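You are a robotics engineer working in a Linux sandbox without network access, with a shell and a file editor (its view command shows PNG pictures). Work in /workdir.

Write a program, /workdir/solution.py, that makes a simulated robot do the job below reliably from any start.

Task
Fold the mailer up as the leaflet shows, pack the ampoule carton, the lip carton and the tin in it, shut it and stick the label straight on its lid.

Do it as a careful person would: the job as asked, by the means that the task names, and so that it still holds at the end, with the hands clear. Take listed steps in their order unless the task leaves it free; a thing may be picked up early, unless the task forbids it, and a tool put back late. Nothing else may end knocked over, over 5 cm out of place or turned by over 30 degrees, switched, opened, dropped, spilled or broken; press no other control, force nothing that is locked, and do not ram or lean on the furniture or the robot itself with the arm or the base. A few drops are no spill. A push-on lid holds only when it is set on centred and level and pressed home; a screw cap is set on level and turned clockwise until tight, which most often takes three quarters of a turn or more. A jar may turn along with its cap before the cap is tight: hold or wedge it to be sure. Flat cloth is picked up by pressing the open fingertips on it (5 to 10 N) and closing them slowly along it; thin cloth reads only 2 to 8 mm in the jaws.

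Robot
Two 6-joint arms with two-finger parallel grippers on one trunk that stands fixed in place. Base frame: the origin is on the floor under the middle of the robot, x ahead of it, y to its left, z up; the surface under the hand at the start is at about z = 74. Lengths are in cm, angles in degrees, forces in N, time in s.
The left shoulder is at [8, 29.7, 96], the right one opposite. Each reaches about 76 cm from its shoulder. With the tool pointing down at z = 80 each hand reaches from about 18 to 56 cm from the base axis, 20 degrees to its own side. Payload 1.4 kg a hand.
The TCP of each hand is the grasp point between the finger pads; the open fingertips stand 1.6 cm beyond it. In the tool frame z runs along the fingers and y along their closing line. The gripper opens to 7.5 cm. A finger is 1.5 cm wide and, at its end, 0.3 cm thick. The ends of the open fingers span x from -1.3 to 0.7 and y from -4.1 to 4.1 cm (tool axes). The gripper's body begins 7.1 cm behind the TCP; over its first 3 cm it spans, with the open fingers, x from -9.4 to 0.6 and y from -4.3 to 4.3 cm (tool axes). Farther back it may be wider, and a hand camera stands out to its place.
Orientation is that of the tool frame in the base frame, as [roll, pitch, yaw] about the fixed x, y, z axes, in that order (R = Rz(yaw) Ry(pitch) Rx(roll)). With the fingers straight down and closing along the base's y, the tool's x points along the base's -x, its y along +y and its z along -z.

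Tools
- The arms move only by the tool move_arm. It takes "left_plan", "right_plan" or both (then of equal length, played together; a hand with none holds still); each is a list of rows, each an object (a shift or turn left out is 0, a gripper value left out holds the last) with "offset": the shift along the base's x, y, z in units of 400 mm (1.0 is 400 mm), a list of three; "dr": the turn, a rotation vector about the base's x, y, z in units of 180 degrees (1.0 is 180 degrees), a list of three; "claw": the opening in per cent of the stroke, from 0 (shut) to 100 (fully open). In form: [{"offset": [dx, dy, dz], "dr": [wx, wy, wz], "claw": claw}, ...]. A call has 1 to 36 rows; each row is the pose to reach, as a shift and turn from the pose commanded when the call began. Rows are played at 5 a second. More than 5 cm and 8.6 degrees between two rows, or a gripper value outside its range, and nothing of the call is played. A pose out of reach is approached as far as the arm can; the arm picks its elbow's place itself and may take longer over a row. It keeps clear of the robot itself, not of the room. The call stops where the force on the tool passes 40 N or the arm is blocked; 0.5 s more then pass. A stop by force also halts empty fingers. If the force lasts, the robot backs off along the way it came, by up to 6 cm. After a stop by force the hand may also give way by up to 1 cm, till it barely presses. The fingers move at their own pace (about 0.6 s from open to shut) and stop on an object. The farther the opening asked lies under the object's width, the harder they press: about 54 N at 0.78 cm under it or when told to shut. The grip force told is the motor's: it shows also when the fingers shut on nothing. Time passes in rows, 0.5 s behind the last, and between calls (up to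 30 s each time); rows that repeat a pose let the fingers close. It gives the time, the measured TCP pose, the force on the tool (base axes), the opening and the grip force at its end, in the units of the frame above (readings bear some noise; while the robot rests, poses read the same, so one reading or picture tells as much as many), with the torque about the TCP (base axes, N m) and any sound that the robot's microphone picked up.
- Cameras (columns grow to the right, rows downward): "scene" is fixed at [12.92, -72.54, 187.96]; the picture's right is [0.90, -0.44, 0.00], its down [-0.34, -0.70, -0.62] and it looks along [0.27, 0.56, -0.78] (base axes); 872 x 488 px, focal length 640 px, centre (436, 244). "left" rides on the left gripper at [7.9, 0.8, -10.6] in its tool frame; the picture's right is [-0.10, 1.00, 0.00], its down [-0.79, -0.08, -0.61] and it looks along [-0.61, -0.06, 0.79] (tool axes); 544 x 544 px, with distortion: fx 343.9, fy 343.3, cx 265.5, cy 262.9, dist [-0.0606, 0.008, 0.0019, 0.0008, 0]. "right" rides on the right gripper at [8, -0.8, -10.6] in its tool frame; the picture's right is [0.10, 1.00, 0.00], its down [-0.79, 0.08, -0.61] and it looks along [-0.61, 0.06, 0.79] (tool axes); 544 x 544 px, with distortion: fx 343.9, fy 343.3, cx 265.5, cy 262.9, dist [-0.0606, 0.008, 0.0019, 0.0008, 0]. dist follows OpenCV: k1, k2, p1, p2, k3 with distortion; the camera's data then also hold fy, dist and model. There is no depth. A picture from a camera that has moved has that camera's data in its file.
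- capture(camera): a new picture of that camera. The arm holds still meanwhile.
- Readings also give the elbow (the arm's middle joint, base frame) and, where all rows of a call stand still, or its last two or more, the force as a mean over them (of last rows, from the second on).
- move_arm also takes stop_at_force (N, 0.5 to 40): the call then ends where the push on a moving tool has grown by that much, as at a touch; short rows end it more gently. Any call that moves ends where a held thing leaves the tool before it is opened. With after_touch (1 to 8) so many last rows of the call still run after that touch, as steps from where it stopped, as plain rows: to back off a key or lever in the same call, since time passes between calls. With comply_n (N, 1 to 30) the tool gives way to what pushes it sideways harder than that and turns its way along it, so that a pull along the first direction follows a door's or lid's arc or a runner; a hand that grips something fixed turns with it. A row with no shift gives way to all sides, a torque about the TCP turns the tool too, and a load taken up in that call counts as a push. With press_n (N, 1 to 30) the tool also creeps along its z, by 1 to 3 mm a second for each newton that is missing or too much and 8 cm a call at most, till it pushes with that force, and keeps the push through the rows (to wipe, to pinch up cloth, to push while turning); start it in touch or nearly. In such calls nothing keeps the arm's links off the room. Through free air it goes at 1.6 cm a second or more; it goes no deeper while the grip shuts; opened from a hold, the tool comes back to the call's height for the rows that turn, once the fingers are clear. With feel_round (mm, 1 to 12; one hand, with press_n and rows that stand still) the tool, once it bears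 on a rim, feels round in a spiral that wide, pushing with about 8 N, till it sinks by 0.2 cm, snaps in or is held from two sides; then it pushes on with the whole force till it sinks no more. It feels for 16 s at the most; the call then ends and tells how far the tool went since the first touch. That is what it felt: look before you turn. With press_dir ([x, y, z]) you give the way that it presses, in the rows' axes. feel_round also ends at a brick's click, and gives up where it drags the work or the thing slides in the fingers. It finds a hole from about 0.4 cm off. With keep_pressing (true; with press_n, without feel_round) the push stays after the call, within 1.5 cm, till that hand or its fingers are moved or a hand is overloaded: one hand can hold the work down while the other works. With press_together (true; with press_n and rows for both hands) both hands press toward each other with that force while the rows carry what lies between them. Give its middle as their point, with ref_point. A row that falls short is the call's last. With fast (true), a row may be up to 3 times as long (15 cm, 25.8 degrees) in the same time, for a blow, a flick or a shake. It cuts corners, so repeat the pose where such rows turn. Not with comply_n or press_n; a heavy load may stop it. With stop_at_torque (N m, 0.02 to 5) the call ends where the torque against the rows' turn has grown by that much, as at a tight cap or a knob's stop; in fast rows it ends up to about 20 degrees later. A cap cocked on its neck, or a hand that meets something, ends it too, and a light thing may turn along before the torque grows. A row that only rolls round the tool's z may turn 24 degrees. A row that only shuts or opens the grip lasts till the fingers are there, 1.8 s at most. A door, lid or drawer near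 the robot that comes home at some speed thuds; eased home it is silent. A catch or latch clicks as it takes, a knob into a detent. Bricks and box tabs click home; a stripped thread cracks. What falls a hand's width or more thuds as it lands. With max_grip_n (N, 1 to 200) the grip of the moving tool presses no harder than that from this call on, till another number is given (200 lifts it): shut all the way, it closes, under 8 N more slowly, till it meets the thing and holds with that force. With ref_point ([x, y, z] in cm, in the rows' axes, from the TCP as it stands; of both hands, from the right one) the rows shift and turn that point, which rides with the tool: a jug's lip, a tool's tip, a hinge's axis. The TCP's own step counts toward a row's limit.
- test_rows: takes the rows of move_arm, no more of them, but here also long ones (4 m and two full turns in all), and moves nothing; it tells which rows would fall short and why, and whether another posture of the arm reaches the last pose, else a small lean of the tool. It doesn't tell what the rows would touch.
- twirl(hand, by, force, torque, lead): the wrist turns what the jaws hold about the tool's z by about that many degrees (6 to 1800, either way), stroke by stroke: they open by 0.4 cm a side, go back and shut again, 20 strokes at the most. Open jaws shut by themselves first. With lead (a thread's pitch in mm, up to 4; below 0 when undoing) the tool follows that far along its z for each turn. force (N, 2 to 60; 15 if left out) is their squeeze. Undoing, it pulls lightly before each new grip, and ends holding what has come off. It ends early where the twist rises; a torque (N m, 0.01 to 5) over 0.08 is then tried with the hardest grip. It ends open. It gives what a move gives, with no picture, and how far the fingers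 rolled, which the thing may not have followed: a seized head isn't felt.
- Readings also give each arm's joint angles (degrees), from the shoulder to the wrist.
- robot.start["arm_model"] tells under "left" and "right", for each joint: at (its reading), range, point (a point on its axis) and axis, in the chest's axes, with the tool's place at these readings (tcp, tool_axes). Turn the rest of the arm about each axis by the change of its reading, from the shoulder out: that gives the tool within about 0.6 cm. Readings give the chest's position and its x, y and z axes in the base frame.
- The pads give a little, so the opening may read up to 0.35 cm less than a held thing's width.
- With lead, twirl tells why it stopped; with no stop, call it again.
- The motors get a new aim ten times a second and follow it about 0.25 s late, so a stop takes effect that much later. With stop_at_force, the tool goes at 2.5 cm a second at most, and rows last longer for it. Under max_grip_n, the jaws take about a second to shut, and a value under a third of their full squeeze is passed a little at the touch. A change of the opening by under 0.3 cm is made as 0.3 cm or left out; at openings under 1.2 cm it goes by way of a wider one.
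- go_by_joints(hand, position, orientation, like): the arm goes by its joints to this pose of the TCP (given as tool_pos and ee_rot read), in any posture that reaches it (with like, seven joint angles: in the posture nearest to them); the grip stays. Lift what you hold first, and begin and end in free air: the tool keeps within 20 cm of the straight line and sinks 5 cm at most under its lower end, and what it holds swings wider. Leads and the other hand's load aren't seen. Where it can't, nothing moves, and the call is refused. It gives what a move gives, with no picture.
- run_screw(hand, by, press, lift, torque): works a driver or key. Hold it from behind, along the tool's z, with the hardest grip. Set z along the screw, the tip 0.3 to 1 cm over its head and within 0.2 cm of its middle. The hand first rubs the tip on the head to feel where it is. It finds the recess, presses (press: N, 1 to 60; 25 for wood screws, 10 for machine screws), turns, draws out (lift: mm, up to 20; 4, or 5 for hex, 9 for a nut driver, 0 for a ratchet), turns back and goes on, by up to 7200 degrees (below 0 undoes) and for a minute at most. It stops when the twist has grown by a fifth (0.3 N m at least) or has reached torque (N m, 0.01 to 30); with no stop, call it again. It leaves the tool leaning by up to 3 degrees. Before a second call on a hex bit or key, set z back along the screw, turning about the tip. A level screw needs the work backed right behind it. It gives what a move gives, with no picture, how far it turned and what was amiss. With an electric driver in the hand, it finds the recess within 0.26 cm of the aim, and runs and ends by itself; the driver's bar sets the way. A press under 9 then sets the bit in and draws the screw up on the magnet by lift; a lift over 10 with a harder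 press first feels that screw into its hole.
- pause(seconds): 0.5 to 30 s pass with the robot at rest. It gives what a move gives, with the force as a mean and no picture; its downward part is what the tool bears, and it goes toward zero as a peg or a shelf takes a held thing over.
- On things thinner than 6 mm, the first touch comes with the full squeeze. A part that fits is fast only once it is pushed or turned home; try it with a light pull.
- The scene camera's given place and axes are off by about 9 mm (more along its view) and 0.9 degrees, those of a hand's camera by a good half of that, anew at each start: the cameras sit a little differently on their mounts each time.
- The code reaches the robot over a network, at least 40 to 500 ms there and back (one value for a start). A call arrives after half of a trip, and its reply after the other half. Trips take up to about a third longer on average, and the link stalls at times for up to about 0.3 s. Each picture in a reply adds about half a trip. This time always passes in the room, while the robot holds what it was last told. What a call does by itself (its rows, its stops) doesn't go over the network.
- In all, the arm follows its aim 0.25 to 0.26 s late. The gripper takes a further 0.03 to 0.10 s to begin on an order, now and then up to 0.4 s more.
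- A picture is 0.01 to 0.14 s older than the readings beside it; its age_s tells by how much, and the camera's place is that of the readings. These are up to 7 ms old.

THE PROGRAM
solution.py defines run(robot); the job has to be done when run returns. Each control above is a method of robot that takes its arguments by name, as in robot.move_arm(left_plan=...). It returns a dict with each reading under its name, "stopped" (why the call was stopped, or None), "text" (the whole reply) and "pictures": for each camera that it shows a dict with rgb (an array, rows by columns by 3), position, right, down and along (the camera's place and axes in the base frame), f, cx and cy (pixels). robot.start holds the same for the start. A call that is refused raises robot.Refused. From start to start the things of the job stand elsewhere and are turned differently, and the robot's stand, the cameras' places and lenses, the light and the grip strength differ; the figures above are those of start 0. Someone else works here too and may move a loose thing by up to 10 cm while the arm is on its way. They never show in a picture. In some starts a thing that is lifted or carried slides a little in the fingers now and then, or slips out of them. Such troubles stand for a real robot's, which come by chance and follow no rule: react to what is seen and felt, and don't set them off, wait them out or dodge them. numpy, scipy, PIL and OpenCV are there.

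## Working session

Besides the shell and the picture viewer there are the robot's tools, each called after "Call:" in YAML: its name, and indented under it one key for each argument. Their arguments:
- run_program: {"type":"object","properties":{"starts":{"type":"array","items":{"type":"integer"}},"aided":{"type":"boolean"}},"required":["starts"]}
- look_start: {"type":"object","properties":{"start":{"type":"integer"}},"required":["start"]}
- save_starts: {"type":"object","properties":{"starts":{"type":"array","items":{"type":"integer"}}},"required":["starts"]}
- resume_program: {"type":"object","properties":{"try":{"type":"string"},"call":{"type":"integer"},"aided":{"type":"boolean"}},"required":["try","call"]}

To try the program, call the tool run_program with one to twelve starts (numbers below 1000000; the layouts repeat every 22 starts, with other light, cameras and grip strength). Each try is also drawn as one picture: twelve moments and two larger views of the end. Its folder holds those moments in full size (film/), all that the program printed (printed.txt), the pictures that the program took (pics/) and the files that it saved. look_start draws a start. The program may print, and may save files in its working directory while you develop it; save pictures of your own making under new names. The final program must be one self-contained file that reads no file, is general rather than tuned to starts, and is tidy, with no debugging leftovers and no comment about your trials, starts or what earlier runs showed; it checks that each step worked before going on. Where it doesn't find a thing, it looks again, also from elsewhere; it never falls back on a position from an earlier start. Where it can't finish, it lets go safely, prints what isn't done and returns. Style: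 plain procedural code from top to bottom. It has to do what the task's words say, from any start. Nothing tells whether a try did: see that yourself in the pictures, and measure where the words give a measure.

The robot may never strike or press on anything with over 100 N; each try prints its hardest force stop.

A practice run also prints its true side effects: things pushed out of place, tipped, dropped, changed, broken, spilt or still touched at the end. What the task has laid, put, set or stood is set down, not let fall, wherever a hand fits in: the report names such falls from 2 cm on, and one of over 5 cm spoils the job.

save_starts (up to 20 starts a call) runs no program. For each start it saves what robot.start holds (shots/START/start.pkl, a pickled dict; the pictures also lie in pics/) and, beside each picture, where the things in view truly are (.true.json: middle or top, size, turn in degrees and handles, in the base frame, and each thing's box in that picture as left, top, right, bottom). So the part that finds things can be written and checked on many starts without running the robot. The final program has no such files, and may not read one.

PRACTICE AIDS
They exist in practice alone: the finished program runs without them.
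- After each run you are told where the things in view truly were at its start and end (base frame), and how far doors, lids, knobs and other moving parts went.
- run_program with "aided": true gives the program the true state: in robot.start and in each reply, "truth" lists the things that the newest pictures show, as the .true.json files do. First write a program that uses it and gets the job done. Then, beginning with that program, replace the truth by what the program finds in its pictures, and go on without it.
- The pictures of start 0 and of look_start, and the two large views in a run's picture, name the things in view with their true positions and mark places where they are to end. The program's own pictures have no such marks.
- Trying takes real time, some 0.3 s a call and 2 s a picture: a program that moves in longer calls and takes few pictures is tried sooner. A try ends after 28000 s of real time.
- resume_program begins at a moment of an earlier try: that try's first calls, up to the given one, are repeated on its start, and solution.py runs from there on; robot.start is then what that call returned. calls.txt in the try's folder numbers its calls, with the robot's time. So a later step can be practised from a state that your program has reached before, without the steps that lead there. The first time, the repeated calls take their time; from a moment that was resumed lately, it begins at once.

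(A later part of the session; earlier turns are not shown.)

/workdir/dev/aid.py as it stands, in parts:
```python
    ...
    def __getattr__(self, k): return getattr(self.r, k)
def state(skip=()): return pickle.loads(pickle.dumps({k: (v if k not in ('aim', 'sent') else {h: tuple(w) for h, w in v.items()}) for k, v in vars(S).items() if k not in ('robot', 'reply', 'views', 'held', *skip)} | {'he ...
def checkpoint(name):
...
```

```bash
cd /workdir && sed -i "s/not in ('robot', 'reply', 'views', 'held', \*skip)/not in ('robot', 'reply', 'views', 'held', 'taken_along', *skip)/" dev/aid.py && cat dev/aid.py | sed -n 1,173p | cut -c1-260
```

```text
# ================================================================ development aids
import builtins, pickle, json, base64, sys, time
np.set_printoptions(precision=2, suppress=True, linewidth=200)
T = {}; QS = []
DRY = __name__ == '__main__'
def log(*a):
    if DRY: builtins.print(*a)
    else:
        with open('log.txt', 'a') as f: builtins.print(*a, file=f)
def note(r):
    for t in r.get('truth') or []: T[t['name']] = t
def short(n): return ''.join(w[0] if w not in ('wing', 'top') else w[0].upper() for w in n.split())
def angles(r):
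    d = {t['name'].replace('mailer ', ''): t for t in r.get('truth') or []}
    m = d.get('mailer')
    return (f"{m['centre'][0]},{m['centre'][1]},{m['yaw']:.0f} t{m.get('tilt')} " if m else '') + ' '.join(short(n) + ':%.0f' % t['now'] for n, t in sorted(d.items()) if 'now' in t and abs(t['now']) > 1.5)
class Spy:
    def __init__(self, robot): self.r = robot; self.start = robot.start; self.n = 0; self.Refused = robot.Refused; self.looks = []
    def move_arm(self, **kw):
        r = self.r.move_arm(**kw); self.n += 1; note(r)
        extra = [l for l in r['text'].split('\n') if l and not l.startswith(('left_', 'right_', 'left joints allow', 'right joints allow', 'time_s', 'chest', 'truth', 'stops so'))]
        if extra or r['stopped']: log('   TEXT', (r['stopped'] or '')[:170], [e[:150] for e in extra if not e.startswith('stopped')], r['left_ft_force'], r['right_ft_force'])
        return r
    def capture(self, camera):
        r = self.r.capture(camera=camera); self.n += 1; note(r)
        if VERBOSE: log(f'#{self.n + BASE} cap {camera[0]}', angles(r))
        self.looks.append(dict(call=self.n + BASE, camera=camera, truth=dict(T), fresh=[t['name'] for t in r.get('truth') or []], state=state(('room', 'clutter')), reply={k: v for k, v in S.reply.items() if k not in ('pictures', 'truth')}))
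        if not DRY: pickle.dump(self.looks, open('looks.pkl', 'wb'))
        return r
    def __getattr__(self, k): return getattr(self.r, k)
def state(skip=()): return pickle.loads(pickle.dumps({k: (v if k not in ('aim', 'sent') else {h: tuple(w) for h, w in v.items()}) for k, v in vars(S).items() if k not in ('robot', 'reply', 'views', 'held', 'taken_along', *skip)} | {'held': {h: tuple(w) for h, 
def checkpoint(name):
    log(f'== {name} t={S.reply["time_s"]}')
    if not DRY: pickle.dump((S.robot.n + BASE, state(), T), open(f'cp_{name}.pkl', 'wb'))
def why(arm, cloud, other):
    c = arm.centres[:arm.real]; d, i = cloud.query(c); d = d - arm.radii; r, b = np.unravel_index(d.argmin(), d.shape)
    loc = (cloud.data[i[r, b]] - placed(S.mailer, np.zeros(3))) @ about(Z, S.mailer[2])
    out = 'cloud %.1f ball %d row %d/%d at %s' % (d.min(), b, r, arm.real, loc.round(0))
    out += ' table %.1f' % (c[..., 2] - TABLE - arm.radii)[:, :len(ARM_BALLS)].min()
    out += ' beam %.1f' % (np.hypot(np.maximum(arm.centres[:, 5:, 0] - BEAM[0], 0), np.maximum(arm.centres[:, 5:, 2] - BEAM[1], 0)) - arm.radii[5:]).min()
    if other is not None: out += ' arm %.1f' % min((length(arm.centres[:, :, None] - o[None, None]) - arm.radii[:, None] - other.radii).min() for o in other.centres)
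    return out
_move, _choose = move, choose
def move(plans, *a, **k):
    ok = _move(plans, *a, **k)
    f = sys._getframe(1); names = []
    while f and len(names) < 2:
        if f.f_code.co_name not in ('stroke', 'grip', 'together'): names.append(f'{f.f_code.co_name}:{f.f_lineno}')
        f = f.f_back
    if VERBOSE and not DRY and (VERBOSE > 1 or not names[0].startswith(('travel', 'let_go')) or not ok):
        B = about(Z, S.mailer[2])
        for h, w in list(plans.items())[:1 if names[0].startswith(('lead_round', 'pinch_fold')) else 2]:
            f1 = lambda v: ' '.join('%.1f' % x for x in v)
            log(f'#{S.robot.n + BASE} {names[0].split(":")[0]} {h[0]} tip {f1(tip_on_mailer(h))} err {f1((as_true(h, reading(h)).p - w[-1].p) @ B * (OUTWARD[h], 1, 1))} F {" ".join("%.0f" % x for x in np.array(S.reply[h + "_ft_force"]) @ B * (OUTWARD[h], 1, 1)
    return ok
def choose(hand, make, cloud, other, **choices):
    t = time.time(); c = _choose(hand, make, cloud, other, **choices); ways = make(**c); arm = swept(hand, ways)
    cost = trouble(hand, ways, cloud, other)
    if cost > 3 or (DRY and '-v' in sys.argv):
        log('  choose', sys._getframe(1).f_code.co_name, hand[0], {k: (v if np.ndim(v) < 2 else [i for i, x in enumerate(choices[k]) if x is v][0]) for k, v in c.items()},
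            'cost %.1f margin %.0f q3 %.0f strain %.0f room %.1f (%.1fs)' % (cost, limit_margin(arm.q), arm.q[:, 2].min(), arm.strain, room_for(arm, cloud, other).min(), time.time() - t), why(arm, cloud, other) if room_for(arm, cloud, other).min() < 1 else '')
    return c
_stroke = stroke
def stroke(hand, ways, *a, **k):
    if sys._getframe(1).f_code.co_name == 'travel':
        arm = swept(hand, [S.aim[hand]._replace(push=np.zeros(3)), *ways]); room = room_for(arm, obstacles(), standing(OTHER[hand])).min()
        if room < 1: log('  TRAVEL', hand, sys._getframe(2).f_code.co_name, 'room %.1f margin %.0f' % (room, limit_margin(arm.q)), why(arm, obstacles(), standing(OTHER[hand])))
    return _stroke(hand, ways, *a, **k)
def pose_of(t): return np.array([t['centre'][0], t['centre'][1], t['yaw']])
def true_folds(): return {**({'front wall': 0} if DRY else {}), **{n[7:].replace('lid wing', 'wing'): t['now'] for n, t in T.items() if 'now' in t and n.startswith('mailer ')}}
_learn = learn
def learn(fit):
    ok = _learn(fit); tf = true_folds(); st = dict(zip(NAMES[1:], fit.state[9:]))
    line = '   fit %s %s sh %.2f st %.2f n%d cam %.1f %.1f' % (fit.view.hand[0], 'ok' if ok else 'BAD', fit.share, fit.stray, len(fit.view.edges), length(fit.state[:3]), length(fit.state[3:6]))
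    line += ' M %.1f %.1f %.0f' % tuple(fit.state[6:9])
    if 'mailer' in T: d = fit.state[6:9] - pose_of(T['mailer']); line += ' (d %.1f %.1f %.1f)' % (d[0], d[1], wrap(d[2]))
    line += ''.join(' %s:%.0f%s' % (short(n), st[n], '/%.0f' % tf[n] if n in tf else '') for n in st if n in fit.guessed or abs(st[n] - tf.get(n, st[n])) > 12)
    if VERBOSE or not ok: log(line)
    return ok
_sighting, _find_label, _in_hand, _plan_taking, _plan_laying, _taking = sighting, find_label, label_in_hand, plan_taking, plan_laying, label_taking_ways
def sighting(views, name):
    r = _sighting(views, name); t = T.get(name)
    log('   sight', name, len(views), r, (pose_of(t), t['centre'][2]) if t else '', 'in %.1f' % inside_by(name, r[0]) if r else ''); return r
def find_label(views):
    r = _find_label(views); log('   label', r, S.places.get('label'), pose_of(T['label']) if 'label' in T else ''); return r
def label_in_hand(view, hold):
    r = _in_hand(view, hold); log('   in hand', hold, r and np.array(r), T.get('label')); return r
def plan_taking(*a):
    r = _plan_taking(*a); hand = r[0]; ways = taking_ways(hand, *a, *r[1:])
    log('  plan', a[0], r, 'take %.1f' % trouble(hand, ways, obstacles(without=['clutter']), None), 'lay', np.array(_plan_laying(hand, a[0], r[1]))); return r
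_drag, _make_room = drag, make_room
def drag(target):
    log('  drag', S.mailer, '->', target, 'room', np.array([blank_room(p) for p in np.linspace(S.mailer, target, 5)])); _drag(target)
def make_room(unfit, *later, strokes=()):
    t = time.process_time(); m = S.mailer; _make_room(unfit, *later, strokes=strokes)
    if strokes: log('  room', unfit.__name__, m, '->', S.mailer, 'unfit %.1f (%.0f s)' % (unfit(S.mailer), time.process_time() - t))
class Dry:
    Refused = RuntimeError
    def __init__(self, start):
        self.start = pickle.load(open(f'/workdir/shots/{start}/start.pkl', 'rb')); self.time = 0; self.pics = 0
        self.start['truth'] = sum((json.load(open(f'/workdir/shots/{start}/pics/000_{c}.true.json'))['things'] for c in ('scene', 'left', 'right')), [])
        self.s = {k: v for k, v in self.start.items() if k != 'truth'}; self.s['text'] = ''
    def move_arm(self, **kw):
        for h in HANDS:
            for r in kw.get(h + '_plan', [])[-1:]:
                self.s[h + '_tool_pos'] = np.array(self.s[h + '_tool_pos']) + 40 * np.array(r['offset'])
                self.s[h + '_ee_rot'] = Rotation.from_matrix(turned(180 * np.array(r['dr'])) @ Rotation.from_euler('xyz', self.s[h + '_ee_rot'], degrees=True).as_matrix()).as_euler('xyz', degrees=True)
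                self.s[h + '_finger_gap'] = r['claw'] * 0.075; n = len(kw[h + '_plan'])
        self.s['time_s'] = round(self.s['time_s'] + 0.8 + 0.2 * n, 1)
        return dict(self.s)
    def capture(self, camera): return dict(self.s)
def begin(robot):
    global BASE
    _set_up(robot); S.robot = Spy(robot); note(robot.start); S.done = []
    if RESUME:
        BASE, st, t = pickle.loads(base64.b64decode(RESUME[min(RESUME, key=lambda t: abs(t - robot.start['time_s']))])); T.update(t)
        for k, v in st.items(): setattr(S, k, v if k not in ('aim', 'sent') else {h: Way(*w) for h, w in v.items()})
        S.held = {h: Hold(*w) if len(w) == 4 else w for h, w in S.held.items()}; S.views = []
        if not DRY: note(robot.start)
        else:
            for h, w in S.sent.items(): robot.s.update({h + '_tool_pos': w.p - FINGERTIP * w.R[:, 2], h + '_ee_rot': Rotation.from_matrix(w.R).as_euler('xyz', degrees=True)})
_set_up, set_up = set_up, begin
def print(*a):
    log('PRINT', *a)
    if not DRY: builtins.print(*a)
    else:
        if 'straight in its' in a[0]: return
        import traceback; traceback.print_exc(limit=-6) if sys.exc_info()[0] else None; raise SystemExit
def tracked(f):
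    def g(*a, **k):
        name = '_'.join([f.__name__] + [x for x in a if isinstance(x, str)]).replace(' ', '_')
        if DRY and ('-v' in sys.argv or 'slide' in name or 'front_ear_right' in name): log('>', name, S.mailer, a if 'slide' in name else '')
        if not DRY and sys._getframe(1).f_code.co_name.endswith('_next'): checkpoint('%03d_%s' % (S.robot.n + BASE, name))
        if name == STOP: raise Stop
        return f(*a, **k)
    return g
class Stop(Exception): pass
STOP = None
for n in 'fold_front_wall fold_front_ear lift_side_flap fold_back_ear build_left_wall build_right_wall slide_box take_good lay_good fold_lid_flaps shut_lid take_label lay_label press_label lay_straight'.split(): globals()[n] = tracked(globals()[n])
if DRY:
    def look(hand, guesses=None, spread=None):
        S.robot.looks.append(0); S.folds.update({n: a[0 if n in LID_PARTS else -1] for n, a in (guesses or {}).items()}); return SimpleNamespace(colours={'white': 0}) if S.label_laid else 'look'
    def picture(hand): S.robot.looks.append(0)
    def find_mailer(views, unsure=()): return True
    def tip_on_mailer(hand): return (S.aim[hand].p - placed(S.mailer, np.zeros(3))) @ about(Z, S.mailer[2]) * (OUTWARD[hand], 1, 1)
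    def true_up(hand): pass
    def lost_good(hand): return False
    def pinch(hand, name, force=200): grip(hand, 0, force)
    _seat = seating_way
    def seating_way(hand, gap, down=0, lean=0):
        S.clicks += down > 20; return _seat(hand, gap, down, lean)
    def sighting(views, name): return (np.array([*placed(S.mailer, (0, STACK_V, 0))[:2], S.mailer[2]]), 1) if views == ['look'] else (pose_of(T[name]) + (0, 0, 90 * (name[0] == 'a')), TRAY_FLOOR)
    def find_label(views): return True
    def label_in_hand(view, hold): return hold
    def patches(*a): return []
    _grip, _pf = grip, pinch_fold
    def grip(hand, gap, force=200, wait=0):
        _grip(hand, gap, force, wait)
        if force == 22: S.reply[hand + '_finger_gap'] = 5
    def pinch_fold(hand, ways, pressed=0):
        _pf(hand, ways, pressed); S.reply[hand + '_finger_gap'] = 0.5
    def survey():
        look_from(LOOKOUTS); S.views = []
        if hasattr(S, 'room'): return
        S.mailer = pose_of(T['mailer']); S.mailer[2] = wrap(S.mailer[2] + 90) - 90; L = S.places['label'] = pose_of(T['label']); S.places['feeder'] = np.r_[placed(L, (0, 4.3, 0))[:2], L[2]]; S.edge = L[0] - 24
        tray = pose_of(T['goods tray']) if 'goods tray' in T else np.array([T['tin']['centre'][0] + 2.5, T['tin']['centre'][1], T['tin']['yaw']])
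        cl = np.zeros(TABLE_CELLS.shape[:2], np.uint8)
        for pose, size in ((tray, (13.5, 30.5)), (S.places['feeder'], (12.5, 15)), (np.array([S.edge + 70, S.mailer[1], -90]), (36, 38))):
            cl |= (abs((TABLE_CELLS - placed(pose, np.zeros(3))) @ about(Z, pose[2]))[..., :2] < np.array(size) / 2).all(-1)
        S.clutter = TABLE_CELLS[cl > 0]; S.room = cv2.distanceTransform(1 - cl, cv2.DIST_L2, 5) - cv2.distanceTransform(cl, cv2.DIST_L2, 5) - 0.5 + cl
BASE, VERBOSE, RESUME = 0, 1, None
```

```bash
cd /workdir && cat src/10_arm.py
```

```text
"""Folds the mailer, packs the three goods in it, shuts it and sticks the label on its lid.

Lengths are in cm, angles in degrees and forces in N. Places on the mailer are given as
(u, v, z): u along the floor to the right, v toward the lid, z above the table. A hand's
strokes are written as for the right hand, and mirrored in u for the left.
"""
import re
from collections import namedtuple
from itertools import dropwhile, product
from types import SimpleNamespace

import cv2
import numpy as np
from scipy.optimize import least_squares
from scipy.spatial import cKDTree
from scipy.spatial.transform import Rotation

HANDS = ('left', 'right')
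OTHER = {'left': 'right', 'right': 'left'}
OUTWARD = {'left': -1, 'right': 1}
TABLE = 74.0
X, Y, Z = np.eye(3)
S = SimpleNamespace()


class Failed(Exception):
    """A step that could not be done."""


# ---------------------------------------------------------------- geometry

def about(axis, degrees):
    return Rotation.from_rotvec(np.multiply.outer(degrees, axis), degrees=True).as_matrix()


def turn_between(a, b):
    """The rotation vector, in degrees, that takes orientation a to b."""
    return Rotation.from_matrix(b @ np.swapaxes(a, -1, -2)).as_rotvec(degrees=True)


def turned(vector):
    return Rotation.from_rotvec(vector, degrees=True).as_matrix()


def cos_sin(degrees):
    return np.cos(np.radians(degrees)), np.sin(np.radians(degrees))


def wrap(degrees, period=360):
    return (degrees + period / 2) % period - period / 2


def length(vectors):
    return np.linalg.norm(vectors, axis=-1)


# ---------------------------------------------------------------- the arms

LIMITS = np.array([[-148, 173], [-88, 118], [22, 175], [-88, 88], [2, 178], [-118, 118]], float)
STIFFNESS = np.array([80, 80, 80, 10, 10, 10.0])
JOINT_FRICTION = np.array([0.3, 0.9, 0.55, 0.45, 0.4, 0.4])
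TOOL_DOWN = np.diag([-1.0, 1.0, -1.0])
FINGERTIP = 1.6
WRIST_TO_TIP = np.array([4.4, 0, 16.63 + FINGERTIP])
FULL_GAP, PALM, MOST_STRAIN = 7.5, 8.7, 19.5
BEAM, SHOULDER_RADIUS = (16.3, 88.7), 6.5


def row_of_balls(link, first, last, radius, count):
    return [(link, *centre, radius) for centre in np.linspace(first, last, count)]


# Link (upper arm, forearm, wrist, hand), centre in that link's frame and radius.
ARM_BALLS = np.array(
    row_of_balls(0, (0, 0, 13), (0, 0, 26.4), 4.2, 3)
    + row_of_balls(1, (0, 0, 0), (2.3, 0, 6), 5.5, 2)
    + row_of_balls(1, (4, 0, 7), (21, 0, 5), 3.2, 6)
    + row_of_balls(1, (24.6, 0, 6), (24.6, 0, 6), 4.6, 1)
    + row_of_balls(1, (26.5, -4, 6), (26.5, 4, 6), 1.6, 2)
    + row_of_balls(2, (8, -2, 1), (8, -2, 1), 2.2, 1)
    + row_of_balls(2, (0.4, 0, 6), (4.5, 0, 2.6), 2.9, 3)
    + row_of_balls(2, (5, 0, 0), (7.2, 0, -1.2), 2.8, 2)
    + row_of_balls(2, (7.5, 0, 1), (7.5, 0, 2.4), 2.6, 2)
    + row_of_balls(3, (-4.4, 0, -19.6), (-4.4, 0, -13.6), 3.0, 3)
    + row_of_balls(3, (-8, -2.9, -10.2), (-0.8, -2.9, -10.2), 1.6, 4)
    + row_of_balls(3, (-8, 2.9, -10.2), (-0.8, 2.9, -10.2), 1.6, 4)
    + row_of_balls(3, (-8, 0, -10.2), (-0.8, 0, -10.2), 1.6, 2)
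    + row_of_balls(3, (1, 0, -13.1), (6, 0, -13.1), 1.2, 3)
    + row_of_balls(3, (8.5, 0, -13), (8.5, 0, -13), 2.2, 1))
# A finger and its link as balls: centre from the fingertip, and radius.
FINGER_BALLS = np.array([(0, 0.15, -0.5, 0.5), (-0.4, 0.3, -2, 0.7), (0, 0.5, -4, 0.7), (-2.3, 0.5, -4, 0.7),
                         (-0.2, 0.8, -6.6, 0.9), (-2.2, 0.8, -6.6, 0.9), (-4.2, 0.8, -6.6, 0.9), (-4.2, 3.1, -8, 0.8)])

NO_LOAD = np.zeros((0, 4))
# An arm's error: the offsets of its six joints, and a shift and a turn of the fingertips in the base frame.
NO_ERROR = np.zeros(12)

# A waypoint: the middle between the fingertips, the tool's axes, the push and the opening.
Way = namedtuple('Way', 'p R push gap')


def shoulder(hand):
    return np.array([6, -30.0 * OUTWARD[hand], 96])


def joints_for(hand, p, R):
    """Joint angles for stacks of fingertip poses; an elbow angle of zero marks those out of reach."""
    side = -OUTWARD[hand]
    wrist = p - R @ WRIST_TO_TIP - shoulder(hand)
    azimuth = np.degrees(np.arctan2(wrist[:, 1], wrist[:, 0]))
    pitch, roll, spin = Rotation.from_matrix(about(Z, -azimuth) @ R @ TOOL_DOWN).as_euler('YXZ', degrees=True).T
    out = length(wrist[:, :2]) - 2 + 7.4 * cos_sin(pitch)[1]
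    up = wrist[:, 2] + 7.4 * cos_sin(pitch)[0]
    upper, fore = 26.4, np.hypot(24.5, 6)
    cosine = (out ** 2 + up ** 2 - upper ** 2 - fore ** 2) / (2 * upper * fore)
    bend = np.arccos(np.clip(cosine, -1, 1))
    second = np.degrees(np.arctan2(out, up) - np.arctan2(fore * np.sin(bend), upper + fore * np.cos(bend)))
    third = np.degrees(bend + np.arctan2(6, 24.5)) - 100 * np.maximum(cosine - 1, 0)
    return np.column_stack([-side * azimuth, second, third, pitch - second - third + 180, 90 + side * roll, side * spin])


def link_frames(hand, q, error):
    """Origins and axes of the upper arm, the forearm, the wrist and the fingertips."""
    side, q = -OUTWARD[hand], q + error[:6]
    swing = about(Z, -side * q[:, 0])
    upper = swing @ about(Y, q[:, 1])
    fore = upper @ about(Y, q[:, 2] - 90)
    wrist = fore @ about(Y, q[:, 3] - 90)
    tool = wrist @ about(X, side * (q[:, 4] - 90)) @ about(Z, side * q[:, 5]) @ TOOL_DOWN
    root = shoulder(hand) + error[6:9] + swing @ [2, 0, 0]
    elbow = root + upper @ [0, 0, 26.4]
    joint = elbow + fore @ [24.5, 0, 6] + wrist @ [0, 0, -7.4]
    return np.stack([root, elbow, joint, joint + tool @ WRIST_TO_TIP], 1), np.stack([upper, fore, wrist, turned(error[9:]) @ tool], 1)


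def tip_poses(hand, q, error=NO_ERROR):
    origins, axes = link_frames(hand, q, error)
    return origins[:, 3], axes[:, 3]


def joints_of(hand, ways, error=NO_ERROR):
    return joints_for(hand, np.array([w.p for w in ways]) - error[6:9], turned(-error[9:]) @ np.array([w.R for w in ways])) - error[:6]


def as_true(hand, way):
    """Where the fingertips truly are when they read like this."""
    p, R = tip_poses(hand, joints_of(hand, [way]), S.error[hand])
    return way._replace(p=p[0], R=R[0])


def as_read(hand, way):
    p, R = tip_poses(hand, joints_of(hand, [way], S.error[hand]))
    return way._replace(p=p[0], R=R[0])


def yielding(hand, q):
    """By how many degrees each joint gives way to one newton on the hand, along each axis."""
    def point(joints):
        p, R = tip_poses(hand, joints)
        return p - S.bears_at[hand] * R[:, :, 2]
    levers = np.stack([point(q + nudge) - point(q) for nudge in 0.01 * np.eye(6)], 1) / np.radians(0.01) / 100
    return np.degrees(levers / STIFFNESS[:, None])


def loaded_joints(hand, ways):
    """The joint angles of the waypoints, those to command so that the soft joints give their push, and the strain of that.

    An arm that trails its command by too much is stopped as blocked, so a push is cut down to what the arm can give.
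    """
    q, push = joints_of(hand, ways, S.error[hand]), np.array([w.push for w in ways])
    if not push.any():
        return q, q, 0.0
    give = np.einsum('njk,nk->nj', yielding(hand, q), push)
    (p, R), (pushed, bent) = tip_poses(hand, q), tip_poses(hand, q + give)
    strain = np.maximum(length(turn_between(R, bent)), 1.47 * length(pushed - p))
    return q, q + give * (MOST_STRAIN / np.maximum(strain, MOST_STRAIN))[:, None], strain.max()


def limit_margin(q):
    return min((q - LIMITS[:, 0]).min(), (LIMITS[:, 1] - q).min())


def arm_balls(hand, q, gaps, error):
    """Centres (row, ball, xyz) and radii of the balls that fill the arm, then its fingers, then what they hold."""
    origins, axes = link_frames(hand, q, error)
    link = ARM_BALLS[:, 0].astype(int)
    centres = [origins[:, link] + np.einsum('nbij,bj->nbi', axes[:, link], ARM_BALLS[:, 1:4])]
    for side in (-1, 1):
        local = (FINGER_BALLS[:, :3] + np.multiply.outer(gaps, Y / 2)[:, None]) * (1, side, 1)
        centres.append(origins[:, 3:] + np.einsum('nij,nbj->nbi', axes[:, 3], local))
    load = S.load[hand]
    centres.append(origins[:, 3:] + np.einsum('nij,bj->nbi', axes[:, 3], load[:, :3]))
    return np.concatenate(centres, 1), np.r_[ARM_BALLS[:, 4], FINGER_BALLS[:, 3], FINGER_BALLS[:, 3], load[:, 3]]


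def between(a, b, share):
    return Way(a.p + share * (b.p - a.p), turned(share * turn_between(a.R, b.R)) @ a.R,
               a.push + share * (b.push - a.push), a.gap + share * (b.gap - a.gap))


def steps_between(a, b, cm, degrees):
    return max(1, int(np.ceil(max(length(b.p - a.p) / cm, length(turn_between(a.R, b.R)) / degrees,
                                  length(b.push - a.push) / 8, abs(b.gap - a.gap) / (1.2 * cm)))))


def filled(plans, cm, degrees):
    """The hands' waypoints with steps between them, in equal number for each hand."""
    dense = {hand: [ways[0]] for hand, ways in plans.items()}
    for k in range(1, len(next(iter(plans.values())))):
        count = max(steps_between(ways[k - 1], ways[k], cm, degrees) for ways in plans.values())
        for hand, ways in plans.items():
            dense[hand] += [between(ways[k - 1], ways[k], (i + 1) / count) for i in range(count)]
    return dense


# ---------------------------------------------------------------- moving

def reading(hand):
    """The fingertips' pose as the robot reads it."""
    R = Rotation.from_euler('xyz', S.reply[hand + '_ee_rot'], degrees=True).as_matrix()
    return Way(S.reply[hand + '_tool_pos'] + FINGERTIP * R[:, 2], R, np.zeros(3), S.reply[hand + '_finger_gap'])


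def felt(hand):
    """The push of the fingertips, from how far the joints lag behind their command."""
    now, sent = joints_of(hand, [reading(hand), S.sent[hand]])
    return np.linalg.lstsq(yielding(hand, now[None])[0], sent - now - S.lead[hand] * JOINT_FRICTION)[0]


def stay(hand):
    """The hand is to stay where it has got to, without pushing."""
    S.aim[hand], S.lead[hand] = as_true(hand, reading(hand))._replace(gap=S.sent[hand].gap), np.zeros(6)


def commands(hand, ways):
    """Poses to command for these waypoints, ahead of them by the load and by the joints' friction."""
    q = loaded_joints(hand, ways)[1]
    if limit_margin(q[1:]) < -3:
        raise Failed(f'the {hand} hand cannot reach a place')
    leads = [S.lead[hand]]
    for step in np.diff(q, axis=0):
        leads.append(np.clip(leads[-1] + step / 0.25, -1, 1))
    S.lead[hand] = leads[-1]
    q = np.clip(q + np.array(leads) * JOINT_FRICTION, LIMITS[:, 0] + 0.5, LIMITS[:, 1] - 0.5)
    poses = [Way(p, R, np.zeros(3), w.gap) for p, R, w in zip(*tip_poses(hand, q), ways)]
    return [S.sent[hand]] + poses[1:]


def row_for(origin, way):
    shift = way.p - origin.p - FINGERTIP * (way.R[:, 2] - origin.R[:, 2])
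    return {'offset': (shift / 40).tolist(), 'dr': (turn_between(origin.R, way.R) / 180).tolist(),
            'claw': float(np.clip(100 * way.gap / FULL_GAP, 0, 100))}


def shortfalls():
    """For each hand that fell short in the last call: the row, and by how many centimetres and degrees."""
    found = re.findall(r'(left|right) hand out of reach.*?row (\d+).*?short by ([\d.]+) cm and ([\d.]+)', S.reply['text'])
    return {hand: (int(row), float(cm), float(degrees)) for hand, row, cm, degrees in found}


def cut_short(last, row, cm, degrees):
    """The pose that a hand was sent to in place of a row that it could not take."""
    step = row_for(last, row)
    size, miss = max((40 * length(step['offset']), cm), (18 * length(step['dr']), degrees / 10))
    return between(last, row, max(1 - miss / max(size, 0.01), 0))._replace(gap=row.gap)


def move(plans, cm=3.5, degrees=7, settle=1, carrying=False, **options):
    """Takes the hands through their waypoints together. Tells whether they got there.

    Card that slides off a finger, a jolt or a row that falls a little short also ends a call. The hands then go on,
    unless a thing that is being carried may be lost.
    """
    dense = filled({hand: [S.aim[hand], *ways] for hand, ways in plans.items()}, cm, degrees)
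    rows = {hand: commands(hand, ways) for hand, ways in dense.items()}
    rows = {hand: ways + ways[-1:] * settle for hand, ways in rows.items()}
    patience = 8
    while len(rows[next(iter(rows))]) > 1:
        rows = filled({hand: [S.sent[hand], *ways[1:]] for hand, ways in rows.items()}, 4.6, 8.3)
        S.reply = S.robot.move_arm(**{hand + '_plan': [row_for(ways[0], w) for w in ways[1:37]]
                                      for hand, ways in rows.items()}, **options)
        S.clicks += S.reply['text'].count('click')
        stopped, short = S.reply['stopped'] or '', shortfalls()
        played = min([36, len(rows[next(iter(rows))]) - 1] + [row for row, _, _ in short.values()])
        if stopped:
            row = re.search(r'row (\d+)', stopped)
            played = max(int(row[1]) - 2, 0) if row else 0
            patience -= 9 if carrying or not row else 1 if 'left the tool' in stopped else 3 if 'force' in stopped else 5
            rows = {hand: rows.get(hand, [S.sent[hand]] * len(rows[next(iter(rows))])) for hand in HANDS}
            S.sent = {hand: reading(hand)._replace(gap=rows[hand][played + 1].gap) for hand in HANDS}
        else:
            S.sent.update({hand: ways[played] for hand, ways in rows.items()})
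            for hand, (_, short_cm, short_degrees) in short.items():
                S.sent[hand] = cut_short(*rows[hand][played - 1:played + 1], short_cm, short_degrees)
                patience -= 9 if short_cm > 3.5 or short_degrees > 9 else 0.3 + 0.5 * short_cm
        if patience < 0:
            S.wariness = min(S.wariness + 0.6 * bool(short), 1.2)
            for hand in rows:
                stay(hand)
            return False
        rows = {hand: ways[played:] for hand, ways in rows.items()}
    S.aim.update({hand: ways[-1] for hand, ways in plans.items()})
    return True


def together(plans, cm=1.2, **options):
    if not move(plans, cm, **options):
        raise Failed('a hand was stopped on its way')


def stroke(hand, ways, cm=1.2, **options):
    together({hand: ways}, cm, **options)


def grip(hand, gap, force=200, wait=0):
    stroke(hand, [S.aim[hand]._replace(gap=gap)], cm=FULL_GAP, settle=1 + round(5 * wait), max_grip_n=force)


def true_up(hand):
    """In free air a hand rests where it is sent. If it does not, a row was cut short, and the command is put right."""
    p, R = tip_poses(hand, joints_of(hand, [reading(hand)]) + S.lead[hand] * JOINT_FRICTION)
    if length(p[0] - S.sent[hand].p) > 0.6 or length(turn_between(R[0], S.sent[hand].R)) > 2.5:
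        S.sent[hand] = S.sent[hand]._replace(p=p[0], R=R[0])
        stroke(hand, [S.aim[hand]])


def forget_load(hand):
    S.held.pop(hand, None)
    S.load[hand] = NO_LOAD


def shifted(way, shift):
    return way._replace(p=way.p + shift, push=np.zeros(3))
```

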